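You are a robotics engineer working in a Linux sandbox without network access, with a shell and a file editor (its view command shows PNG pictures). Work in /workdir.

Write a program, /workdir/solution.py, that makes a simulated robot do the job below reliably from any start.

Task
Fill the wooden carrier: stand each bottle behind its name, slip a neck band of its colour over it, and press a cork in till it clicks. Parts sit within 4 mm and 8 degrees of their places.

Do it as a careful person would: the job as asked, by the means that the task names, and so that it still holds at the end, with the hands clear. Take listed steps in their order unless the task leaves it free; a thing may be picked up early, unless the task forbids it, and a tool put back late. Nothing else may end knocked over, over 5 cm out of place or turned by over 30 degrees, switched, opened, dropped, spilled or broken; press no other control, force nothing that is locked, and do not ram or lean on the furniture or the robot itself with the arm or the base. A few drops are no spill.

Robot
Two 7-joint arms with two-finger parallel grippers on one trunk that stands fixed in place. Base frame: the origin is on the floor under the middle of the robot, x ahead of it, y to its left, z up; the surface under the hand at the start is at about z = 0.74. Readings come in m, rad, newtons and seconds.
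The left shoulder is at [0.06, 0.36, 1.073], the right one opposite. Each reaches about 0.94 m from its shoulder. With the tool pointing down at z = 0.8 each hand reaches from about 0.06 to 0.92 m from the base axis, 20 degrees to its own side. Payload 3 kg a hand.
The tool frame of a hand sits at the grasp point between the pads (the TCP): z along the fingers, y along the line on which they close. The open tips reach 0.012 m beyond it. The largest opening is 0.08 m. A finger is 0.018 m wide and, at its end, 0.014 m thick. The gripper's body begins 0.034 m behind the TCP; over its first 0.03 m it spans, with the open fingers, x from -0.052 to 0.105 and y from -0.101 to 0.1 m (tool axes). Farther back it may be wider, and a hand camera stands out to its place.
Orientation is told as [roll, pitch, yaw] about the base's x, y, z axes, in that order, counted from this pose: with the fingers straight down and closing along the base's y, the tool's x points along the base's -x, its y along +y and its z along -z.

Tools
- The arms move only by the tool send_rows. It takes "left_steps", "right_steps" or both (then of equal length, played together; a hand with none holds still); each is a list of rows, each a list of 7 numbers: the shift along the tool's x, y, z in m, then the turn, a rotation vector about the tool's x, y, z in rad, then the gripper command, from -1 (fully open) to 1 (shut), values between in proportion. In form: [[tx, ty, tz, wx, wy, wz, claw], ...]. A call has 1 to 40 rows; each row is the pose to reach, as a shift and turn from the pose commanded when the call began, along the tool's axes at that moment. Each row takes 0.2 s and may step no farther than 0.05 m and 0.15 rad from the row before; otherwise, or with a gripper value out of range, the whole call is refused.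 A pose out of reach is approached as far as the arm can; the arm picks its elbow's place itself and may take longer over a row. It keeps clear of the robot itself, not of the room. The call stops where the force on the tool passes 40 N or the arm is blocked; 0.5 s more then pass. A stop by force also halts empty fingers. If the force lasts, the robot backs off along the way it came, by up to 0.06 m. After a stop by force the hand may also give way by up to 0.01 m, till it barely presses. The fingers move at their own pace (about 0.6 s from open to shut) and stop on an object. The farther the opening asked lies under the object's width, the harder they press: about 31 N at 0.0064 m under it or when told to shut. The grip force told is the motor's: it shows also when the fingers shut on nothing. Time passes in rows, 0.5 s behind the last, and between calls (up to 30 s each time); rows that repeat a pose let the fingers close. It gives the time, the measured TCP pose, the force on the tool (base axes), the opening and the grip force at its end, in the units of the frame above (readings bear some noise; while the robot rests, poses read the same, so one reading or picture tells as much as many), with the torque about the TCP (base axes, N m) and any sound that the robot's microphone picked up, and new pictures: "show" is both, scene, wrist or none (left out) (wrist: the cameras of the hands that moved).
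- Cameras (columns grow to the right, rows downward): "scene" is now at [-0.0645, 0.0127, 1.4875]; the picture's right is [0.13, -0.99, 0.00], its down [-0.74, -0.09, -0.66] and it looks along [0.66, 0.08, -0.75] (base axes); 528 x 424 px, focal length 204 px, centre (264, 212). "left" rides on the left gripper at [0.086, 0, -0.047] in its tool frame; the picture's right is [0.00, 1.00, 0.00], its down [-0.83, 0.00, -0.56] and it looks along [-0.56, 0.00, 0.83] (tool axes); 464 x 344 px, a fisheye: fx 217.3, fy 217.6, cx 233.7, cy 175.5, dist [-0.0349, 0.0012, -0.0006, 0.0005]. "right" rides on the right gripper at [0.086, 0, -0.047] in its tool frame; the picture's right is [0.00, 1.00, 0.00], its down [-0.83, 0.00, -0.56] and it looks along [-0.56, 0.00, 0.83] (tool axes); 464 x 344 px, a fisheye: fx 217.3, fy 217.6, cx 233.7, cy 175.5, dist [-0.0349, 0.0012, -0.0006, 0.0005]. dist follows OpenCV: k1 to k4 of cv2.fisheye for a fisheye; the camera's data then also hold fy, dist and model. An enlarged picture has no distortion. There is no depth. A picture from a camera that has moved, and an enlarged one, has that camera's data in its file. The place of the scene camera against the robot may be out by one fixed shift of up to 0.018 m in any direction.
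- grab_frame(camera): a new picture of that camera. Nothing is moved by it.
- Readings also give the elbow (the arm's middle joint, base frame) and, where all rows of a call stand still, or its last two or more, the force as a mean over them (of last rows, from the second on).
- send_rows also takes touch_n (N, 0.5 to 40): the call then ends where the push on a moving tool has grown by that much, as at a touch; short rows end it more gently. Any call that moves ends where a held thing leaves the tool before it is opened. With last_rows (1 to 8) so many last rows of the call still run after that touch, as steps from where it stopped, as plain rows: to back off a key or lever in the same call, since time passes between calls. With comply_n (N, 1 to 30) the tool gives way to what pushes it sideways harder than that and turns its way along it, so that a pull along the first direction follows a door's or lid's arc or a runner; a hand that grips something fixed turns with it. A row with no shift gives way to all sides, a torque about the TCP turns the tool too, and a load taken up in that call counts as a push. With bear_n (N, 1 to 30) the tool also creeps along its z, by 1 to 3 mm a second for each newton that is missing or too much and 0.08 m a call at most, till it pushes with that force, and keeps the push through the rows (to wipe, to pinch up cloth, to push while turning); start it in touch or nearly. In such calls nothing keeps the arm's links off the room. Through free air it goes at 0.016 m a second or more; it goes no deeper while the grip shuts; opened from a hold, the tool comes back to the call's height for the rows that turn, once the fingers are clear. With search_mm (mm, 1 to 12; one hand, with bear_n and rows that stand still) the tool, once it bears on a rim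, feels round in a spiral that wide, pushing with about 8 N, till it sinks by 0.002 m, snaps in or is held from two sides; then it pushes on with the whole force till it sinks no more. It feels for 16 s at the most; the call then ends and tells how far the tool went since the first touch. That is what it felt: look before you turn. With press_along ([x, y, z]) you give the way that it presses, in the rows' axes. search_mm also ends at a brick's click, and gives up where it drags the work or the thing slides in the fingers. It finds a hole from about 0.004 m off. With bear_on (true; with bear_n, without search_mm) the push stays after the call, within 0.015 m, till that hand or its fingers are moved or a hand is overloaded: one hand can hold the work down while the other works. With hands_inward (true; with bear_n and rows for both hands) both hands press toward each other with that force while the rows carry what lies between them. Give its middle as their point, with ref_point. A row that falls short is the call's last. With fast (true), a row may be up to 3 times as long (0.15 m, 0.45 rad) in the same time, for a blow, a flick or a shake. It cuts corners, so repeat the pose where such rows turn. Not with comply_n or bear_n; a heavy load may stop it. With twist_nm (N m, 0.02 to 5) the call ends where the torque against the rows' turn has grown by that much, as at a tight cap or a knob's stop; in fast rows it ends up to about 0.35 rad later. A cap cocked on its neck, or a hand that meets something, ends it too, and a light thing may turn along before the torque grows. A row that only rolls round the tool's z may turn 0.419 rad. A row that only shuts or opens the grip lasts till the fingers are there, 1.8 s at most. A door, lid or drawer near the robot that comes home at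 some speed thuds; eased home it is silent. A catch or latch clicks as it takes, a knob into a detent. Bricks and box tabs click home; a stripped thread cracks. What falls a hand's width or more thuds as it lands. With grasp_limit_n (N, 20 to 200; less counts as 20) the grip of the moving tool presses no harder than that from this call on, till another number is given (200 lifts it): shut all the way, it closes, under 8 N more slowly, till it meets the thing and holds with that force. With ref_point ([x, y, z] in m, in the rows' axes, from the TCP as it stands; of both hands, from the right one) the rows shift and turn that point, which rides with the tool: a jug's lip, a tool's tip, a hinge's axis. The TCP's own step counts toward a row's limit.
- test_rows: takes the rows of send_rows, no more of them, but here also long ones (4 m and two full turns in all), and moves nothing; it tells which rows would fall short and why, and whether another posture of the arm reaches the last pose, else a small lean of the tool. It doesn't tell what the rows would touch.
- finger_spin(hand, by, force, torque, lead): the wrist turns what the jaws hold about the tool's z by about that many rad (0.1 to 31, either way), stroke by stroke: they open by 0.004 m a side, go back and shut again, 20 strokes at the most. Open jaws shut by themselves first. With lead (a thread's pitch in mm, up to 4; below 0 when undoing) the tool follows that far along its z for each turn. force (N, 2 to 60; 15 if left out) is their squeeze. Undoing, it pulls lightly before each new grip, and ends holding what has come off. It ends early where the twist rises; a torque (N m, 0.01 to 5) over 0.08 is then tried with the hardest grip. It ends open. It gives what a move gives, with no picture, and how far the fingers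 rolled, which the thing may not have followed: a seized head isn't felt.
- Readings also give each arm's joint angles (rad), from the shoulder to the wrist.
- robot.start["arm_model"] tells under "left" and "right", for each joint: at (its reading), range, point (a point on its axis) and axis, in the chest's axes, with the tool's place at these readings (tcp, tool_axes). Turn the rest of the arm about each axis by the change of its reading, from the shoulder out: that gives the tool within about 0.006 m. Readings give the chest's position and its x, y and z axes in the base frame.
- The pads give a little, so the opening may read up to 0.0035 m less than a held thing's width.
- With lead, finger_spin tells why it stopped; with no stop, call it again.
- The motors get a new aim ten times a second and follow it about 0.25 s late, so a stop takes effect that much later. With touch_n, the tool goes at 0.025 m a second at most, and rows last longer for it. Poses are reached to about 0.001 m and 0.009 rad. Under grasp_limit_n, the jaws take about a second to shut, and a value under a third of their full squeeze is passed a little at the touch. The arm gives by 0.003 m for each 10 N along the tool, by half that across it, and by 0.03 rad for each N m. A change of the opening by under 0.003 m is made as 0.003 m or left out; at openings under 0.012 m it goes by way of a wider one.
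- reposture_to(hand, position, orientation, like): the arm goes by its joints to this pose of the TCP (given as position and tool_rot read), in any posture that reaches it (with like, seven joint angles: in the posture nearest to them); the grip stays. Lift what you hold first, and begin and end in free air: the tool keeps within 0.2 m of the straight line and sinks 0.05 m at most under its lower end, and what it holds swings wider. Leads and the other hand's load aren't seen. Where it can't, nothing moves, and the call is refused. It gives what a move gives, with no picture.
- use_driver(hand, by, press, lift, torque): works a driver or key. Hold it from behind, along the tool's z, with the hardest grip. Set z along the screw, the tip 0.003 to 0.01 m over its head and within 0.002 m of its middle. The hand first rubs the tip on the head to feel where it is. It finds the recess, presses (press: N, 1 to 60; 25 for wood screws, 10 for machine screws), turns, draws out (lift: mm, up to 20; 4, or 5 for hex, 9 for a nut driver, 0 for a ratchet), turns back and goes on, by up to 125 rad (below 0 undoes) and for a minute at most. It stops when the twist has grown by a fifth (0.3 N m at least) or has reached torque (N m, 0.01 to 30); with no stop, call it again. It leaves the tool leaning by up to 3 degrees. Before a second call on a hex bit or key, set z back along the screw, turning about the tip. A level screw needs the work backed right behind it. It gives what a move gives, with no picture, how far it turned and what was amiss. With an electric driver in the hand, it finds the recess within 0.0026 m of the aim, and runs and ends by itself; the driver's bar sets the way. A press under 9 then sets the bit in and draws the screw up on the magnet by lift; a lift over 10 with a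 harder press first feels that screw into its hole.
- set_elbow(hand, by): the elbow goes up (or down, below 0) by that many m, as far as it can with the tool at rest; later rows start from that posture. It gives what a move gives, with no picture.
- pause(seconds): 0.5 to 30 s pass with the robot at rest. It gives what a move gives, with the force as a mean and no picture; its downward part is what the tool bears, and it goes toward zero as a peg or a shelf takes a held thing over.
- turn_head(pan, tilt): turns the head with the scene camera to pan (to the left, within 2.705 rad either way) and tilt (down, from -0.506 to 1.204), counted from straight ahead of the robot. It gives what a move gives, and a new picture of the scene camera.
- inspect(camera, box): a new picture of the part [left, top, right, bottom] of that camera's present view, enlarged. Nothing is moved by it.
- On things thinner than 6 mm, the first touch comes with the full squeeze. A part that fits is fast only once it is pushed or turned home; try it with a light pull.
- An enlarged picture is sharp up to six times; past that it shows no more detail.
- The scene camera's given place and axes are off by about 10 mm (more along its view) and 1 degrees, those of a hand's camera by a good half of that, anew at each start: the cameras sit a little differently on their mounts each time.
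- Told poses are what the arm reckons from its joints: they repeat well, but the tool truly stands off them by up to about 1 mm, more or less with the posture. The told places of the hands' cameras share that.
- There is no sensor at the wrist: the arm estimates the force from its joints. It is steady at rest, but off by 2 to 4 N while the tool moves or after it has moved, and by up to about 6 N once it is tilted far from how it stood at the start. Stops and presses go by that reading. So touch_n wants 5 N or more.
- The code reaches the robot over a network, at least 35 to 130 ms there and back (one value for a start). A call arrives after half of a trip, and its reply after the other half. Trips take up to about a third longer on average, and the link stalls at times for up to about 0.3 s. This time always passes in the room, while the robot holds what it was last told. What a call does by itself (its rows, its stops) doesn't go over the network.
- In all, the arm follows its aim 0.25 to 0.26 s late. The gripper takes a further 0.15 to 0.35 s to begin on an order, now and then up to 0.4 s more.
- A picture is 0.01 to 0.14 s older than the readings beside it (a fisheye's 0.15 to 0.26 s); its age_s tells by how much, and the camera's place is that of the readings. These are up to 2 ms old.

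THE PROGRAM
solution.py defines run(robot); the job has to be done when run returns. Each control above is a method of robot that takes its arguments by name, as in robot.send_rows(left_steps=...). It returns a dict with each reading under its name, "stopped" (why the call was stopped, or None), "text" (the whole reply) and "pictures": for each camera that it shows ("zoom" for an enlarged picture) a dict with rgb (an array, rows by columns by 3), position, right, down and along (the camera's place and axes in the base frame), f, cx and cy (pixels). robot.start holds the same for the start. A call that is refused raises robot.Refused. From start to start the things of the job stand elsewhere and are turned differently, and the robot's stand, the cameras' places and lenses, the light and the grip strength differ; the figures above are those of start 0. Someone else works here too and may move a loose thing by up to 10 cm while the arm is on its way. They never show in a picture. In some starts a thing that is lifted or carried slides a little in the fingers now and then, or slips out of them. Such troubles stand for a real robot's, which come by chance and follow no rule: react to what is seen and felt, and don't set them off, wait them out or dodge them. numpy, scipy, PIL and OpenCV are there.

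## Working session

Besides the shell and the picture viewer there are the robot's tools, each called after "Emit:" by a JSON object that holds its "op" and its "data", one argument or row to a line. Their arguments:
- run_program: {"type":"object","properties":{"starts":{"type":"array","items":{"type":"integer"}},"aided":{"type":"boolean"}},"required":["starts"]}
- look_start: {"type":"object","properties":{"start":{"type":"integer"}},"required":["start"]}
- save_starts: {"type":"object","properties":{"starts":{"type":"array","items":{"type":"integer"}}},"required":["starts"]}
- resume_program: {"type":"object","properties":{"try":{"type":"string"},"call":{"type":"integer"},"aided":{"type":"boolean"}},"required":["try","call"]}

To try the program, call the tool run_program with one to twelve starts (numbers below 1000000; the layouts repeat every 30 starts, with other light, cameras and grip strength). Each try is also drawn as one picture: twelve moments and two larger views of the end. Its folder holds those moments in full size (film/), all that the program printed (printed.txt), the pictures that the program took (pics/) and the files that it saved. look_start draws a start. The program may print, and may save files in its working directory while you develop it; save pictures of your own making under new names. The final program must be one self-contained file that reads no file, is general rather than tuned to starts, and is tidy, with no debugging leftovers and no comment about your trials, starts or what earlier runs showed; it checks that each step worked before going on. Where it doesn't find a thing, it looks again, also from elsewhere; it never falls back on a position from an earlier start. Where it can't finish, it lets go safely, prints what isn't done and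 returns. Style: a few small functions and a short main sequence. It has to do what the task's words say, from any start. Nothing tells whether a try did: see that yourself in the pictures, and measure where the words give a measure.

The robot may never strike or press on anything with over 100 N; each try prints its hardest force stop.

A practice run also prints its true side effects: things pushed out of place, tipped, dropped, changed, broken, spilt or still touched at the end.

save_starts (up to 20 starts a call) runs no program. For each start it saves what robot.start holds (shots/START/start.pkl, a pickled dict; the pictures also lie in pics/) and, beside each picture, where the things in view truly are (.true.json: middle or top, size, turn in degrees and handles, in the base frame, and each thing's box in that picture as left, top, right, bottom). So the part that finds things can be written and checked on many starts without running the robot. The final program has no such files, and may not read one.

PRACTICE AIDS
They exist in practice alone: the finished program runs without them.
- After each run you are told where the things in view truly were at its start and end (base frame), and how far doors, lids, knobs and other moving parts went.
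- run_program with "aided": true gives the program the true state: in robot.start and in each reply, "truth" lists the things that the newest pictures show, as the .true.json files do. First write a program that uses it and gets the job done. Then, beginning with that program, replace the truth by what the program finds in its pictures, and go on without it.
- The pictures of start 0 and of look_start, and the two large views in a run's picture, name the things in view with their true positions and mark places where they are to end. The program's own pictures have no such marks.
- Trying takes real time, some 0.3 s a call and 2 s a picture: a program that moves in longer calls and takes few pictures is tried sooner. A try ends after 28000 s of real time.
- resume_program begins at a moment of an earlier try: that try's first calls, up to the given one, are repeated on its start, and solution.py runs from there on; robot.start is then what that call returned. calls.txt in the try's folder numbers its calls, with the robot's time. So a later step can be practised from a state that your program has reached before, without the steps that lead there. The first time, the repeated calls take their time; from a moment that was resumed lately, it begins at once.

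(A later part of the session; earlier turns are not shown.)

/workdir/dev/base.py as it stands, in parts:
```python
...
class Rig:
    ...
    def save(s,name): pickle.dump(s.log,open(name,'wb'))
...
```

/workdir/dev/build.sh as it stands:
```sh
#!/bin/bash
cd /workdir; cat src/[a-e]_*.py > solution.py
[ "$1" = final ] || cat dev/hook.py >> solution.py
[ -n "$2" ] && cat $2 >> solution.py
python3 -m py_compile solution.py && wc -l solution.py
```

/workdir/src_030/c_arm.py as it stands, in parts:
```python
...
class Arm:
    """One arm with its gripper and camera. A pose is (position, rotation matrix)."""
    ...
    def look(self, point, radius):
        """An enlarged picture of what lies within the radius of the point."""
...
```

Emit:
{"op": "resume_program", "data": {
  "try": "039_start24",
  "call": 337,
  "aided": true
}}

```text
start 24: the program ran to its end; ended at 599 s after 6 calls; force stops 0; side effects: none; picture: runs/044_start24/film.png
truly, at the start (base frame, m): wooden carrier middle [0.695, 0.2, 0.767], turned -90.0 degrees; cherry cordial bottle middle [0.713, 0.506, 0.8], turned -73.0 degrees; neck band middle [0.574, 0.036, 0.748], turned -60.0 degrees; cherry cordial bottle middle [0.609, 0.359, 0.8], turned -88.0 degrees; neck band middle [0.537, 0.242, 0.748], turned -65.0 degrees; quince cordial bottle middle [0.858, 0.441, 0.8], turned -110.0 degrees; neck band middle [0.544, 0.183, 0.748], turned -100.0 degrees; quince cordial bottle middle [0.706, 0.41, 0.8], turned -85.0 degrees; neck band middle [0.539, -0.04, 0.748], turned -178.0 degrees; mint cordial bottle middle [0.594, 0.472, 0.8], turned 146.0 degrees; neck band middle [0.573, 0.303, 0.748], turned -94.0 degrees; mint cordial bottle middle [0.845, 0.355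, 0.8], turned -84.0 degrees; neck band middle [0.552, 0.127, 0.748], turned -19.0 degrees; cork stopper middle [0.643, -0.153, 0.754], turned 135.0 degrees; cork stopper middle [0.482, -0.015, 0.754], turned 101.0 degrees; cork stopper middle [0.782, -0.062, 0.754], turned 180.0 degrees
truly, at the end (base frame, m): wooden carrier middle [0.695, 0.2, 0.767], turned -90.0 degrees; cherry cordial bottle middle [0.661, 0.269, 0.811], turned -94.0 degrees; neck band middle [0.73, 0.267, 0.847], turned -98.0 degrees; cherry cordial bottle middle [0.729, 0.268, 0.811], turned -96.0 degrees; neck band middle [0.662, 0.268, 0.847], turned -88.0 degrees; quince cordial bottle middle [0.662, 0.2, 0.811], turned -132.0 degrees; neck band middle [0.663, 0.2, 0.847], turned -107.0 degrees; quince cordial bottle middle [0.729, 0.201, 0.811], turned -115.0 degrees; neck band middle [0.729, 0.201, 0.847], turned -179.0 degrees; mint cordial bottle middle [0.729, 0.131, 0.811], turned 109.0 degrees; neck band middle [0.73, 0.131, 0.847], turned -94.0 degrees; mint cordial bottle middle [0.662, 0.133, 0.811], turned -106.0 degrees; neck band middle [0.662, 0.132, 0.847], turned -34.0 degrees; cork stopper middle [0.662, 0.133, 0.87], turned -179.0 degrees; cork stopper middle [0.729, 0.268, 0.87], turned 110.0 degrees; cork stopper middle [0.662, 0.2, 0.87], turned -142.0 degrees
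```

Emit:
{"op": "resume_program", "data": {
  "try": "039_start25",
  "call": 318,
  "aided": true
}}

```text
start 25: the program ran to its end; ended at 573 s after 6 calls; force stops 0; side effects: none; picture: runs/045_start25/film.png
truly, at the start (base frame, m): wooden carrier middle [0.71, 0.139, 0.767], turned -92.0 degrees; cherry cordial bottle middle [0.702, 0.429, 0.8], turned -74.0 degrees; neck band middle [0.579, -0.003, 0.748], turned -82.0 degrees; cherry cordial bottle middle [0.547, 0.317, 0.8], turned -132.0 degrees; neck band middle [0.551, 0.185, 0.748], turned -83.0 degrees; quince cordial bottle middle [0.803, 0.395, 0.8], turned -179.0 degrees; neck band middle [0.584, 0.129, 0.748], turned -70.0 degrees; quince cordial bottle middle [0.695, 0.32, 0.8], turned -102.0 degrees; neck band middle [0.589, -0.12, 0.748], turned 57.0 degrees; mint cordial bottle middle [0.61, 0.4, 0.8], turned -28.0 degrees; neck band middle [0.632, 0.315, 0.748], turned 95.0 degrees; mint cordial bottle middle [0.784, 0.309, 0.8], turned -105.0 degrees; neck band middle [0.514, 0.083, 0.748], turned -93.0 degrees; cork stopper middle [0.516, -0.041, 0.754], turned -108.0 degrees; cork stopper middle [0.816, -0.192, 0.754], turned 52.0 degrees; cork stopper middle [0.455, 0.194, 0.754], turned 150.0 degrees
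truly, at the end (base frame, m): wooden carrier middle [0.71, 0.139, 0.767], turned -92.0 degrees; cherry cordial bottle middle [0.747, 0.205, 0.811], turned -90.0 degrees; neck band middle [0.679, 0.207, 0.847], turned -112.0 degrees; cherry cordial bottle middle [0.679, 0.208, 0.811], turned -132.0 degrees; neck band middle [0.746, 0.205, 0.847], turned -98.0 degrees; quince cordial bottle middle [0.745, 0.137, 0.811], turned 159.0 degrees; neck band middle [0.678, 0.14, 0.847], turned -102.0 degrees; quince cordial bottle middle [0.677, 0.14, 0.811], turned -125.0 degrees; neck band middle [0.746, 0.138, 0.847], turned 57.0 degrees; mint cordial bottle middle [0.742, 0.07, 0.811], turned -58.0 degrees; neck band middle [0.674, 0.072, 0.847], turned 88.0 degrees; mint cordial bottle middle [0.674, 0.072, 0.811], turned -135.0 degrees; neck band middle [0.743, 0.07, 0.847], turned -94.0 degrees; cork stopper middle [0.745, 0.137, 0.87], turned -101.0 degrees; cork stopper middle [0.677, 0.14, 0.87], turned 75.0 degrees; cork stopper middle [0.742, 0.07, 0.87], turned 149.0 degrees
```

Emit:
{"op": "resume_program", "data": {
  "try": "039_start26",
  "call": 335,
  "aided": true
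}}

```text
start 26: the program ran to its end; ended at 611 s after 6 calls; force stops 0; side effects: none; picture: runs/046_start26/film.png
truly, at the start (base frame, m): wooden carrier middle [0.685, 0.047, 0.767], turned -88.0 degrees; cherry cordial bottle middle [0.718, 0.325, 0.8], turned -76.0 degrees; neck band middle [0.503, -0.081, 0.748], turned -72.0 degrees; cherry cordial bottle middle [0.63, 0.222, 0.8], turned -132.0 degrees; neck band middle [0.557, 0.078, 0.748], turned -114.0 degrees; quince cordial bottle middle [0.811, 0.346, 0.8], turned 48.0 degrees; neck band middle [0.552, 0.007, 0.748], turned -88.0 degrees; quince cordial bottle middle [0.717, 0.242, 0.8], turned -91.0 degrees; neck band middle [0.556, -0.139, 0.748], turned -69.0 degrees; mint cordial bottle middle [0.641, 0.336, 0.8], turned -84.0 degrees; neck band middle [0.526, 0.165, 0.748], turned -53.0 degrees; mint cordial bottle middle [0.874, 0.149, 0.8], turned -76.0 degrees; neck band middle [0.567, -0.045, 0.748], turned -90.0 degrees; cork stopper middle [0.531, -0.254, 0.754], turned -126.0 degrees; cork stopper middle [0.618, -0.163, 0.754], turned 146.0 degrees; cork stopper middle [0.834, -0.052, 0.754], turned -133.0 degrees
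truly, at the end (base frame, m): wooden carrier middle [0.685, 0.047, 0.767], turned -88.0 degrees; cherry cordial bottle middle [0.649, 0.113, 0.811], turned -99.0 degrees; neck band middle [0.719, 0.116, 0.847], turned -72.0 degrees; cherry cordial bottle middle [0.718, 0.116, 0.811], turned -140.0 degrees; neck band middle [0.65, 0.113, 0.847], turned -144.0 degrees; quince cordial bottle middle [0.719, 0.049, 0.811], turned 26.0 degrees; neck band middle [0.653, 0.045, 0.847], turned -119.0 degrees; quince cordial bottle middle [0.652, 0.045, 0.811], turned -113.0 degrees; neck band middle [0.72, 0.048, 0.847], turned -32.0 degrees; mint cordial bottle middle [0.722, -0.02, 0.811], turned -113.0 degrees; neck band middle [0.721, -0.02, 0.847], turned -60.0 degrees; mint cordial bottle middle [0.654, -0.022, 0.811], turned -92.0 degrees; neck band middle [0.656, -0.022, 0.847], turned -112.0 degrees; cork stopper middle [0.718, 0.116, 0.87], turned -104.0 degrees; cork stopper middle [0.652, 0.045, 0.87], turned 173.0 degrees; cork stopper middle [0.649, 0.113, 0.87], turned -126.0 degrees
```

Emit:
{"op": "resume_program", "data": {
  "try": "039_start27",
  "call": 340,
  "aided": true
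}}

```text
start 27: the program ran to its end; ended at 603 s after 6 calls; force stops 0; side effects: none; picture: runs/047_start27/film.png
truly, at the start (base frame, m): wooden carrier middle [0.7, 0.009, 0.767], turned -90.0 degrees; cherry cordial bottle middle [0.703, 0.249, 0.8], turned -70.0 degrees; neck band middle [0.585, -0.154, 0.748], turned -128.0 degrees; cherry cordial bottle middle [0.625, 0.173, 0.8], turned -115.0 degrees; neck band middle [0.541, 0.04, 0.748], turned -92.0 degrees; quince cordial bottle middle [0.852, 0.183, 0.8], turned -87.0 degrees; neck band middle [0.53, -0.027, 0.748], turned -96.0 degrees; quince cordial bottle middle [0.703, 0.173, 0.8], turned -100.0 degrees; neck band middle [0.477, -0.161, 0.748], turned -108.0 degrees; mint cordial bottle middle [0.626, 0.287, 0.8], turned -72.0 degrees; neck band middle [0.548, 0.143, 0.748], turned -84.0 degrees; mint cordial bottle middle [0.79, 0.21, 0.8], turned -93.0 degrees; neck band middle [0.554, -0.09, 0.748], turned -136.0 degrees; cork stopper middle [0.798, -0.224, 0.754], turned -60.0 degrees; cork stopper middle [0.83, 0.033, 0.754], turned 145.0 degrees; cork stopper middle [0.72, -0.359, 0.754], turned -135.0 degrees
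truly, at the end (base frame, m): wooden carrier middle [0.7, 0.009, 0.767], turned -90.0 degrees; cherry cordial bottle middle [0.734, 0.078, 0.811], turned -85.0 degrees; neck band middle [0.735, 0.078, 0.847], turned -165.0 degrees; cherry cordial bottle middle [0.666, 0.078, 0.811], turned -123.0 degrees; neck band middle [0.667, 0.077, 0.847], turned -99.0 degrees; quince cordial bottle middle [0.666, 0.009, 0.811], turned -102.0 degrees; neck band middle [0.667, 0.008, 0.847], turned -96.0 degrees; quince cordial bottle middle [0.733, 0.008, 0.811], turned -115.0 degrees; neck band middle [0.733, 0.009, 0.847], turned -93.0 degrees; mint cordial bottle middle [0.734, -0.06, 0.811], turned -95.0 degrees; neck band middle [0.734, -0.061, 0.847], turned -99.0 degrees; mint cordial bottle middle [0.666, -0.059, 0.811], turned -116.0 degrees; neck band middle [0.666, -0.06, 0.847], turned -158.0 degrees; cork stopper middle [0.666, -0.059, 0.87], turned -37.0 degrees; cork stopper middle [0.734, -0.06, 0.87], turned -73.0 degrees; cork stopper middle [0.666, 0.078, 0.87], turned -150.0 degrees
```

Emit:
{"op": "resume_program", "data": {
  "try": "039_start28",
  "call": 327,
  "aided": true
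}}

```text
start 28: the program ran to its end; ended at 612 s after 6 calls; force stops 0; side effects: none; picture: runs/048_start28/film.png
truly, at the start (base frame, m): wooden carrier middle [0.717, 0.157, 0.767], turned -91.0 degrees; cherry cordial bottle middle [0.699, 0.392, 0.8], turned -74.0 degrees; neck band middle [0.499, 0.109, 0.748], turned -69.0 degrees; cherry cordial bottle middle [0.625, 0.323, 0.8], turned -115.0 degrees; neck band middle [0.589, 0.173, 0.748], turned -98.0 degrees; quince cordial bottle middle [0.843, 0.359, 0.8], turned -83.0 degrees; neck band middle [0.564, 0.108, 0.748], turned -88.0 degrees; quince cordial bottle middle [0.703, 0.323, 0.8], turned -100.0 degrees; neck band middle [0.442, -0.09, 0.748], turned 167.0 degrees; mint cordial bottle middle [0.602, 0.442, 0.8], turned -88.0 degrees; neck band middle [0.544, 0.275, 0.748], turned -102.0 degrees; mint cordial bottle middle [0.772, 0.377, 0.8], turned -98.0 degrees; neck band middle [0.597, -0.02, 0.748], turned -94.0 degrees; cork stopper middle [0.816, -0.095, 0.754], turned 30.0 degrees; cork stopper middle [0.502, -0.038, 0.754], turned 8.0 degrees; cork stopper middle [0.476, 0.168, 0.754], turned 60.0 degrees
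truly, at the end (base frame, m): wooden carrier middle [0.717, 0.157, 0.767], turned -91.0 degrees; cherry cordial bottle middle [0.753, 0.223, 0.811], turned -81.0 degrees; neck band middle [0.752, 0.223, 0.847], turned -77.0 degrees; cherry cordial bottle middle [0.684, 0.225, 0.811], turned -115.0 degrees; neck band middle [0.684, 0.225, 0.847], turned -128.0 degrees; quince cordial bottle middle [0.683, 0.157, 0.811], turned -105.0 degrees; neck band middle [0.684, 0.157, 0.847], turned -133.0 degrees; quince cordial bottle middle [0.751, 0.156, 0.811], turned -122.0 degrees; neck band middle [0.752, 0.158, 0.847], turned -178.0 degrees; mint cordial bottle middle [0.75, 0.089, 0.811], turned -118.0 degrees; neck band middle [0.751, 0.089, 0.847], turned -124.0 degrees; mint cordial bottle middle [0.683, 0.089, 0.811], turned -122.0 degrees; neck band middle [0.683, 0.089, 0.847], turned -124.0 degrees; cork stopper middle [0.683, 0.157, 0.87], turned 45.0 degrees; cork stopper middle [0.683, 0.089, 0.87], turned 31.0 degrees; cork stopper middle [0.75, 0.089, 0.87], turned 60.0 degrees
```

Emit:
{"op": "resume_program", "data": {
  "try": "039_start29",
  "call": 344,
  "aided": true
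}}

```text
start 29: the program ran to its end; ended at 630 s after 6 calls; force stops 0; side effects: none; picture: runs/049_start29/film.png
truly, at the start (base frame, m): wooden carrier middle [0.745, 0.1, 0.767], turned -90.0 degrees; cherry cordial bottle middle [0.759, 0.367, 0.8], turned -76.0 degrees; neck band middle [0.549, -0.049, 0.748], turned -85.0 degrees; cherry cordial bottle middle [0.672, 0.268, 0.8], turned -113.0 degrees; neck band middle [0.616, 0.122, 0.748], turned -92.0 degrees; quince cordial bottle middle [0.912, 0.316, 0.8], turned -120.0 degrees; neck band middle [0.627, 0.068, 0.748], turned -94.0 degrees; quince cordial bottle middle [0.744, 0.261, 0.8], turned -102.0 degrees; neck band middle [0.618, -0.101, 0.748], turned -99.0 degrees; mint cordial bottle middle [0.596, 0.297, 0.8], turned -96.0 degrees; neck band middle [0.549, 0.175, 0.748], turned 87.0 degrees; mint cordial bottle middle [0.899, 0.194, 0.8], turned -88.0 degrees; neck band middle [0.623, -0.001, 0.748], turned 153.0 degrees; cork stopper middle [0.696, -0.26, 0.754], turned 115.0 degrees; cork stopper middle [0.883, 0.097, 0.754], turned 49.0 degrees; cork stopper middle [0.559, 0.114, 0.754], turned -136.0 degrees
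truly, at the end (base frame, m): wooden carrier middle [0.747, 0.102, 0.767], turned -89.0 degrees; cherry cordial bottle middle [0.78, 0.17, 0.811], turned -92.0 degrees; neck band middle [0.781, 0.17, 0.847], turned -85.0 degrees; cherry cordial bottle middle [0.712, 0.17, 0.811], turned -129.0 degrees; neck band middle [0.711, 0.17, 0.847], turned -122.0 degrees; quince cordial bottle middle [0.713, 0.102, 0.811], turned -142.0 degrees; neck band middle [0.713, 0.102, 0.847], turned -102.0 degrees; quince cordial bottle middle [0.781, 0.102, 0.811], turned -117.0 degrees; neck band middle [0.782, 0.101, 0.847], turned -76.0 degrees; mint cordial bottle middle [0.782, 0.033, 0.811], turned -111.0 degrees; neck band middle [0.783, 0.033, 0.847], turned 79.0 degrees; mint cordial bottle middle [0.714, 0.033, 0.811], turned -104.0 degrees; neck band middle [0.714, 0.033, 0.847], turned 93.0 degrees; cork stopper middle [0.713, 0.102, 0.87], turned 107.0 degrees; cork stopper middle [0.782, 0.033, 0.87], turned 58.0 degrees; cork stopper middle [0.78, 0.17, 0.87], turned -144.0 degrees
```

```bash
cd /workdir; dev/build.sh final; md5sum solution.py runs/039_start20/solution.py; python3 - <<'E'
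from PIL import Image, ImageDraw
import glob
for idx,name in ((0,'m.png'),(1,'m1.png')):
    m=Image.new('RGB',(464*4,360*3))
    for k,s in enumerate(range(20,30)):
        f=glob.glob(f'/workdir/runs/04?_start{s}/end_{idx}.png')[0]
        im=Image.open(f).rotate(180).crop((0,52,464,412))
        ImageDraw.Draw(im).text((4,4),str(s),fill=(255,0,255))
        m.paste(im,(464*(k%4),360*(k//4)))
    m.save('/workdir/dev/'+name)
E
```

```text
1341 solution.py
1dc07a6cc7a2be0ea7eafc74d8bb4738  solution.py
1dc07a6cc7a2be0ea7eafc74d8bb4738  runs/039_start20/solution.py
```

View /workdir/dev/m.png

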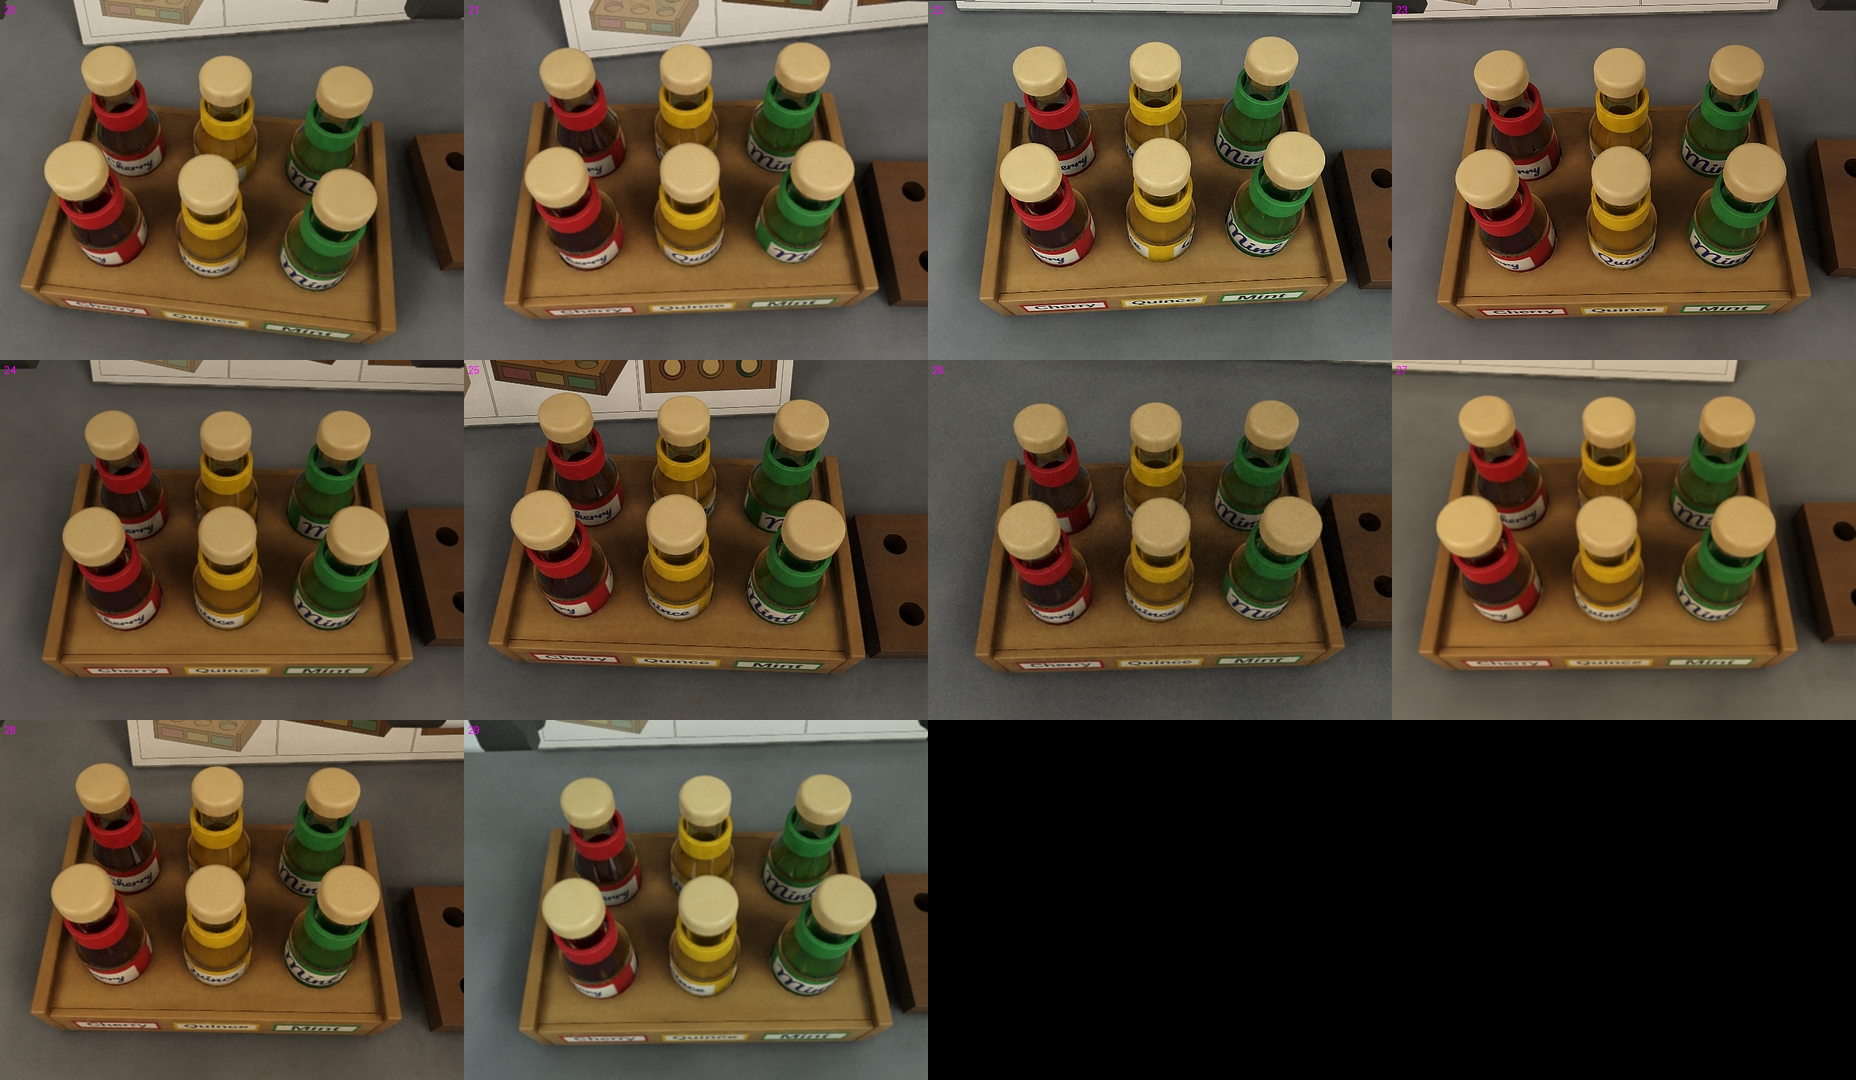

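View /workdir/dev/m1.png

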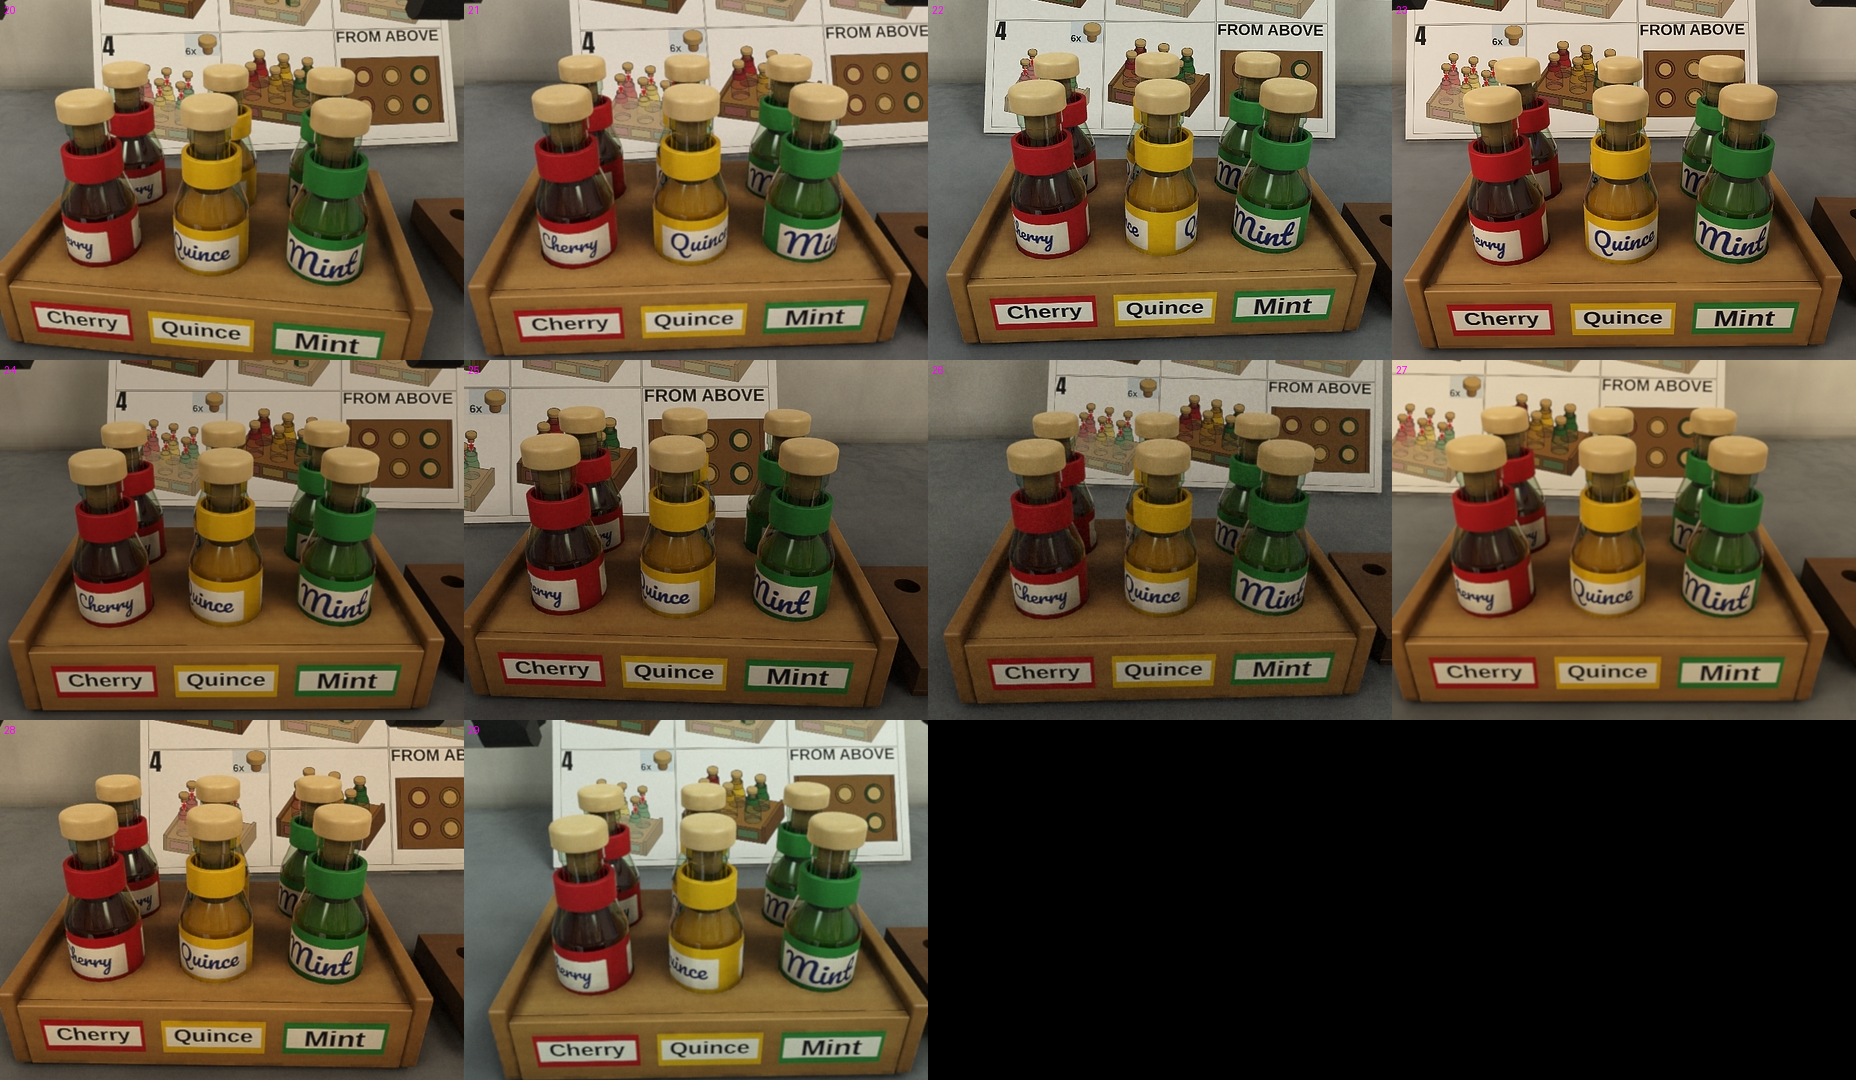

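```bash
cd /workdir; awk '$2>480 && $2<690' runs/039_start22/calls.txt | awk '{printf "%s:%s:%s ", $1,$2,substr($4,1,4)} END{print ""}'; ls runs/039_start22/pics | grep png | tail -75 | tr '\n' ' '; cat runs/039_start22/pics/$(ls runs/039_start22/pics | grep json | tail -1)
```

```text
245:482.1:send 246:482.2:insp 247:485.4:send 248:485.5:insp 249:488.3:send 250:490.0:send 251:494.7:send 252:494.8:insp 253:494.9:insp 254:496.4:send 255:496.5:insp 256:496.7:insp 257:498.9:send 258:500.5:send 259:500.6:insp 260:500.8:insp 261:502.9:send 262:504.6:send 263:504.7:insp 264:504.8:insp 265:507.0:send 266:508.6:send 267:508.7:insp 268:508.9:insp 269:511.1:send 270:512.7:send 271:512.8:insp 272:513.0:insp 273:515.9:send 274:517.1:send 275:518.7:send 276:518.8:insp 277:520.5:send 278:522.9:send 279:525.3:send 280:526.1:send 281:530.9:send 282:531.0:insp 283:534.3:send 284:534.4:insp 285:537.2:send 286:539.0:send 287:543.4:send 288:543.5:insp 289:543.7:insp 290:546.3:send 291:547.5:send 292:549.1:send 293:549.2:insp 294:551.4:send 295:553.8:send 296:556.2:send 297:557.0:send 298:560.7:send 299:560.8:insp 300:564.0:send 301:564.1:insp 302:566.9:send 303:568.1:send 304:572.6:send 305:572.7:insp 306:572.9:insp 307:574.3:send 308:574.4:insp 309:574.6:insp 310:577.2:send 311:578.3:send 312:579.9:send 313:580.0:insp 314:582.3:send 315:584.5:send 316:586.9:send 317:587.7:send 318:591.4:send 319:591.5:insp 320:594.8:send 321:594.9:insp 322:597.5:send 323:599.4:send 324:603.2:send 325:603.4:insp 326:603.5:insp 327:605.0:send 328:605.1:insp 329:605.2:insp 330:607.7:send 331:609.3:send 332:610.9:send 333:611.0:insp 334:612.8:send 335:615.2:send 336:617.6:send 337:618.4:send 338:622.7:send 339:623.7:repo 340:628.7:send 341:628.9:insp 342:632.4:send 343:632.5:insp 344:635.4:send 345:637.1:send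 346:642.1:send 347:642.2:insp 348:642.4:insp 349:644.8:send 350:646.5:send 351:648.1:send 352:648.2:insp 353:650.0:send 354:652.5:send 355:654.8:send 356:655.6:send 357:659.5:send 358:659.6:insp 359:663.2:send 360:663.3:insp 361:666.2:send 362:668.0:send 363:672.8:send 364:672.9:insp 365:673.1:insp 366:674.6:send 367:674.7:insp 368:674.9:insp 369:677.1:send 370:678.7:send 371:678.9:insp 372:679.0:insp 373:680.5:send 374:680.6:insp 375:680.8:insp 376:683.0:send 377:684.6:send 378:684.7:insp 379:684.9:insp 380:687.0:send 381:688.6:send 382:688.8:insp 383:688.9:insp 
273_zoom.png 277_zoom.png 278_zoom.png 283_zoom.png 285_zoom.png 287_zoom.png 291_zoom.png 292_zoom.png 294_zoom.png 295_zoom.png 298_zoom.png 299_zoom.png 303_zoom.png 304_zoom.png 307_zoom.png 308_zoom.png 311_zoom.png 312_zoom.png 316_zoom.png 322_zoom.png 325_zoom.png 329_zoom.png 330_zoom.png 334_zoom.png 340_zoom.png 343_zoom.png 347_zoom.png 348_zoom.png 350_zoom.png 351_zoom.png 355_zoom.png 361_zoom.png 364_zoom.png 368_zoom.png 369_zoom.png 371_zoom.png 372_zoom.png 376_zoom.png 385_zoom.png 387_zoom.png 391_zoom.png 392_zoom.png 396_zoom.png 402_zoom.png 405_zoom.png 409_zoom.png 410_zoom.png 412_zoom.png 413_zoom.png 416_zoom.png 417_zoom.png 419_zoom.png 420_zoom.png 423_zoom.png 424_zoom.png 427_zoom.png 428_zoom.png 431_zoom.png 432_zoom.png 435_zoom.png 436_zoom.png 440_zoom.png 441_zoom.png 444_zoom.png 445_zoom.png 449_zoom.png 458_zoom.png 460_zoom.png 463_zoom.png 465_zoom.png 469_zoom.png 470_zoom.png 472_zoom.png 473_zoom.png 477_zoom.png {"position": [0.6401, 0.262, 0.9676], "right": [0.5037, 0.864, -0.0008], "down": [0.7099, -0.4133, 0.5705], "along": [0.4924, -0.2879, -0.8214], "f": 570.8, "cx": 240.0, "cy": 123.9, "age_s": 0.231}
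```

```bash
cd /workdir; python3 - <<'E'
from PIL import Image, ImageDraw
ids=[402,405,409,410,412,413,416,417,420,424,428,432,436,441,444,445,449,458,460,463,465,469,470,473,477]
m=Image.new('RGB',(300*5,300*5))
for k,i in enumerate(ids):
    im=Image.open(f'/workdir/runs/039_start22/pics/{i}_zoom.png').convert('RGB').resize((300,300))
    ImageDraw.Draw(im).text((4,4),str(i),fill=(255,0,255))
    m.paste(im,(300*(k%5),300*(k//5)))
m.save('/workdir/dev/m.png')
E
```

```text
(no output)
```

View /workdir/dev/m.png

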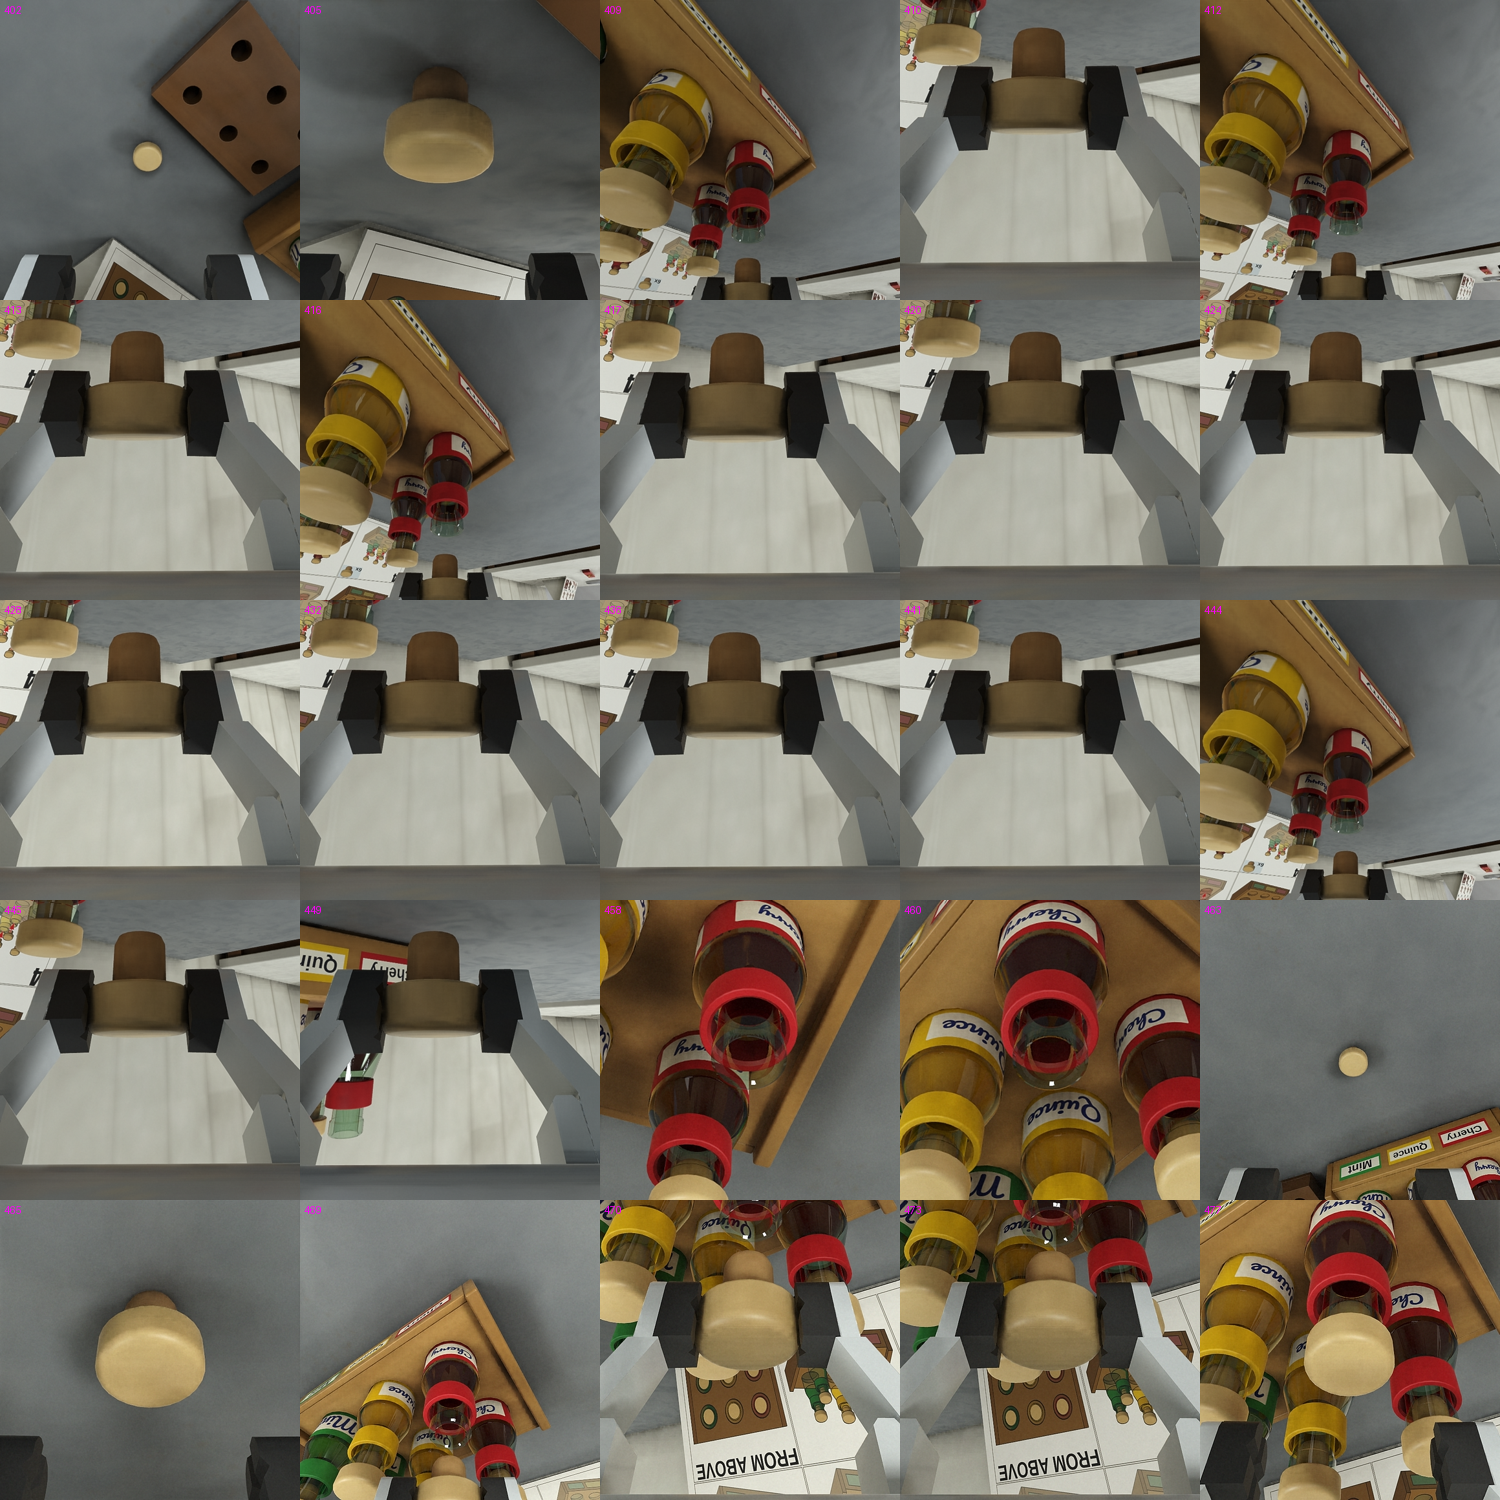

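```bash
cd /workdir; cat > dev/_peek.py <<'E'


def run(robot):
    from PIL import Image
    print(robot.start["text"])
    arm = Arm(robot, "right")
    print(arm.pose)
    rest = robot.pause(seconds=1)
    print(rest["text"])
    Image.fromarray(robot.grab_frame(camera="right")["pictures"]["right"]["rgb"]).save("right.png")
    arm = Arm(robot, "left")
    point = np.array([0.716, 0.19, 0.88])
    Image.fromarray(arm.look(point, 0.12).picture["rgb"]).save("left.png")
    scene = robot.grab_frame(camera="scene")["pictures"]["scene"]
    local = np.array([scene["right"], scene["down"], scene["along"]]) @ (point - scene["position"])
    u, v = local[:2] / local[2] * scene["f"] + [scene["cx"], scene["cy"]]
    Image.fromarray(robot.inspect(camera="scene", box=[u - 40, v - 40, u + 40, v + 40])["pictures"]["zoom"]["rgb"]).save("scene.png")
E
dev/build.sh final dev/_peek.py
```

```text
1358 solution.py
```

Emit:
{"op": "resume_program", "data": {
  "try": "039_start22",
  "call": 369
}}

```text
start 22: the program ran to its end; ended at 680 s after 5 calls; force stops 0; side effects: cb cork mint is still touched; picture: runs/050_start22/film.png
truly, at the start (base frame, m): wooden carrier middle [0.754, 0.152, 0.767], turned -87.0 degrees; cherry cordial bottle middle [0.761, 0.413, 0.8], turned -61.0 degrees; neck band middle [0.622, -0.052, 0.748], turned 28.0 degrees; cherry cordial bottle middle [0.667, 0.326, 0.8], turned -108.0 degrees; neck band middle [0.593, 0.192, 0.748], turned -96.0 degrees; quince cordial bottle middle [0.877, 0.424, 0.8], turned -157.0 degrees; neck band middle [0.626, 0.126, 0.748], turned -92.0 degrees; quince cordial bottle middle [0.765, 0.331, 0.8], turned -107.0 degrees; neck band middle [0.596, -0.112, 0.748], turned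 80.0 degrees; mint cordial bottle middle [0.659, 0.407, 0.8], turned -95.0 degrees; neck band middle [0.605, 0.28, 0.748], turned -91.0 degrees; mint cordial bottle middle [0.84, 0.326, 0.8], turned -85.0 degrees; neck band middle [0.623, 0.015, 0.748], turned -94.0 degrees; cork stopper middle [0.925, 0.221, 0.754], turned 124.0 degrees; cork stopper middle [0.817, -0.26, 0.754], turned -90.0 degrees; cork stopper middle [0.55, 0.131, 0.754], turned -70.0 degrees
truly, at the end (base frame, m): wooden carrier middle [0.753, 0.152, 0.767], turned -87.0 degrees; cherry cordial bottle middle [0.784, 0.221, 0.811], turned -83.0 degrees; neck band middle [0.716, 0.218, 0.847], turned 28.0 degrees; cherry cordial bottle middle [0.716, 0.218, 0.811], turned -122.0 degrees; neck band middle [0.785, 0.22, 0.847], turned -110.0 degrees; quince cordial bottle middle [0.72, 0.15, 0.811], turned -180.0 degrees; neck band middle [0.72, 0.149, 0.847], turned -121.0 degrees; quince cordial bottle middle [0.787, 0.154, 0.811], turned -129.0 degrees; neck band middle [0.788, 0.154, 0.847], turned 111.0 degrees; mint cordial bottle middle [0.723, 0.081, 0.811], turned -125.0 degrees; neck band middle [0.793, 0.085, 0.847], turned -115.0 degrees; mint cordial bottle middle [0.791, 0.085, 0.811], turned -109.0 degrees; neck band middle [0.724, 0.081, 0.847], turned -11.0 degrees; cork stopper middle [0.787, 0.154, 0.87], turned -108.0 degrees; cork stopper middle [0.72, 0.15, 0.87], turned -53.0 degrees; cork stopper middle [0.723, 0.081, 0.87], turned -68.0 degrees
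time_s: 677.1
left_position: [0.3801, 0.4702, 1.1201]
left_tool_rot: [0.004, 0.005, -0.002]
left_ft_force: [-0.3, -0.9, 0.6]
left_wrist_torque: [0.02, -0.01, 0.07]
left_width: 0.0
left_gripper_force: 25.7
left_joint angles: [-0.347, -0.696, 0.016, 2.583, 0.005, 1.258, -0.337]
left_elbow: [-0.071, 0.3111, 1.3682]
right_position: [0.7162, 0.2173, 0.8952]
right_tool_rot: [0.002, -0.49, 0.787]
right_ft_force: [0.0, -1.4, -2.0]
right_wrist_torque: [0.03, 0.0, 0.2]
right_width: 0.0283
right_gripper_force: 34.2
right_joint angles: [0.574, 1.131, 0.262, 0.929, -0.279, 0.62, 0.03]
right_elbow: [0.3169, -0.168, 1.135]
right joints allow a turn about the tool's z of: [2.269, -3.84]
chest position: [-0.0001, -0.0, 1.0729]
chest axes: [[1.0, 0.0, 0.0], [0.0, 1.0, 0.0], [0.0, 0.0, 1.0]]
head pan, tilt: [0.115, 0.78]
stopped in row 8 (right hand): the force on the tool changed by as much as was asked; the commanded pose now lies on the row's line, as far along as the tool got
(array([0.7162, 0.2173, 0.8952]), array([[-0.62290336, -0.70890162,  0.33083213],
       [-0.62490214,  0.70530516,  0.33472667],
       [-0.47062589,  0.00176466, -0.88233109]]))
time_s: 678.7
left_position: [0.3802, 0.4701, 1.1201]
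left_tool_rot: [0.004, 0.005, -0.002]
left_ft_force: [-0.2, -0.9, 0.6]
left_mean force: [-0.19, -0.93, 0.53]
left_wrist_torque: [0.03, 0.0, 0.07]
left_width: 0.0
left_gripper_force: 26.8
left_joint angles: [-0.347, -0.696, 0.016, 2.583, 0.005, 1.258, -0.337]
left_elbow: [-0.071, 0.3111, 1.3682]
right_position: [0.7161, 0.2163, 0.8953]
right_tool_rot: [0.007, -0.483, 0.785]
right_ft_force: [0.5, -0.6, -2.6]
right_mean force: [0.39, -0.66, -2.37]
right_wrist_torque: [0.06, -0.09, 0.08]
right_width: 0.0283
right_gripper_force: 34.0
right_joint angles: [0.571, 1.133, 0.267, 0.923, -0.274, 0.632, 0.024]
right_elbow: [0.3172, -0.169, 1.1351]
chest position: [-0.0001, -0.0, 1.0729]
chest axes: [[1.0, 0.0, 0.0], [0.0, 1.0, 0.0], [0.0, 0.0, 1.0]]
head pan, tilt: [0.115, 0.78]
```

```bash
cd /workdir; dev/build.sh final; md5sum solution.py; python3 - <<'E'
from PIL import Image
a=[Image.open(f'/workdir/runs/050_start22/{n}.png').convert('RGB') for n in ('right','left','scene')]
a=[i.resize((int(i.width*600/i.height),600)) for i in a]
m=Image.new('RGB',(sum(x.width for x in a),600))
x=0
for i in a: m.paste(i,(x,0)); x+=i.width
m.save('/workdir/dev/m.png')
E
```

```text
1341 solution.py
1dc07a6cc7a2be0ea7eafc74d8bb4738  solution.py
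```

View /workdir/dev/m.png

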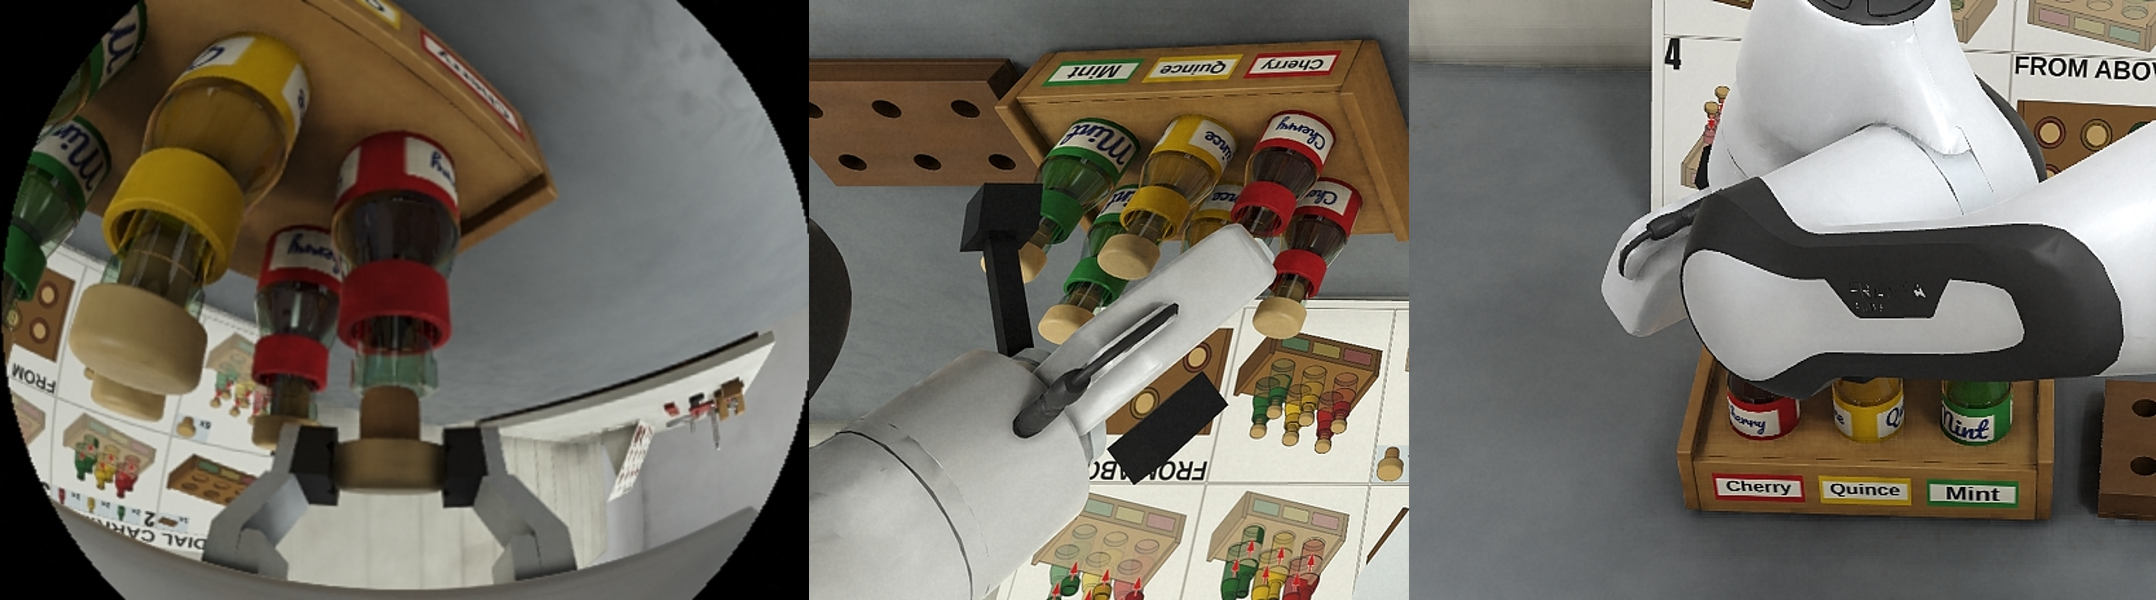

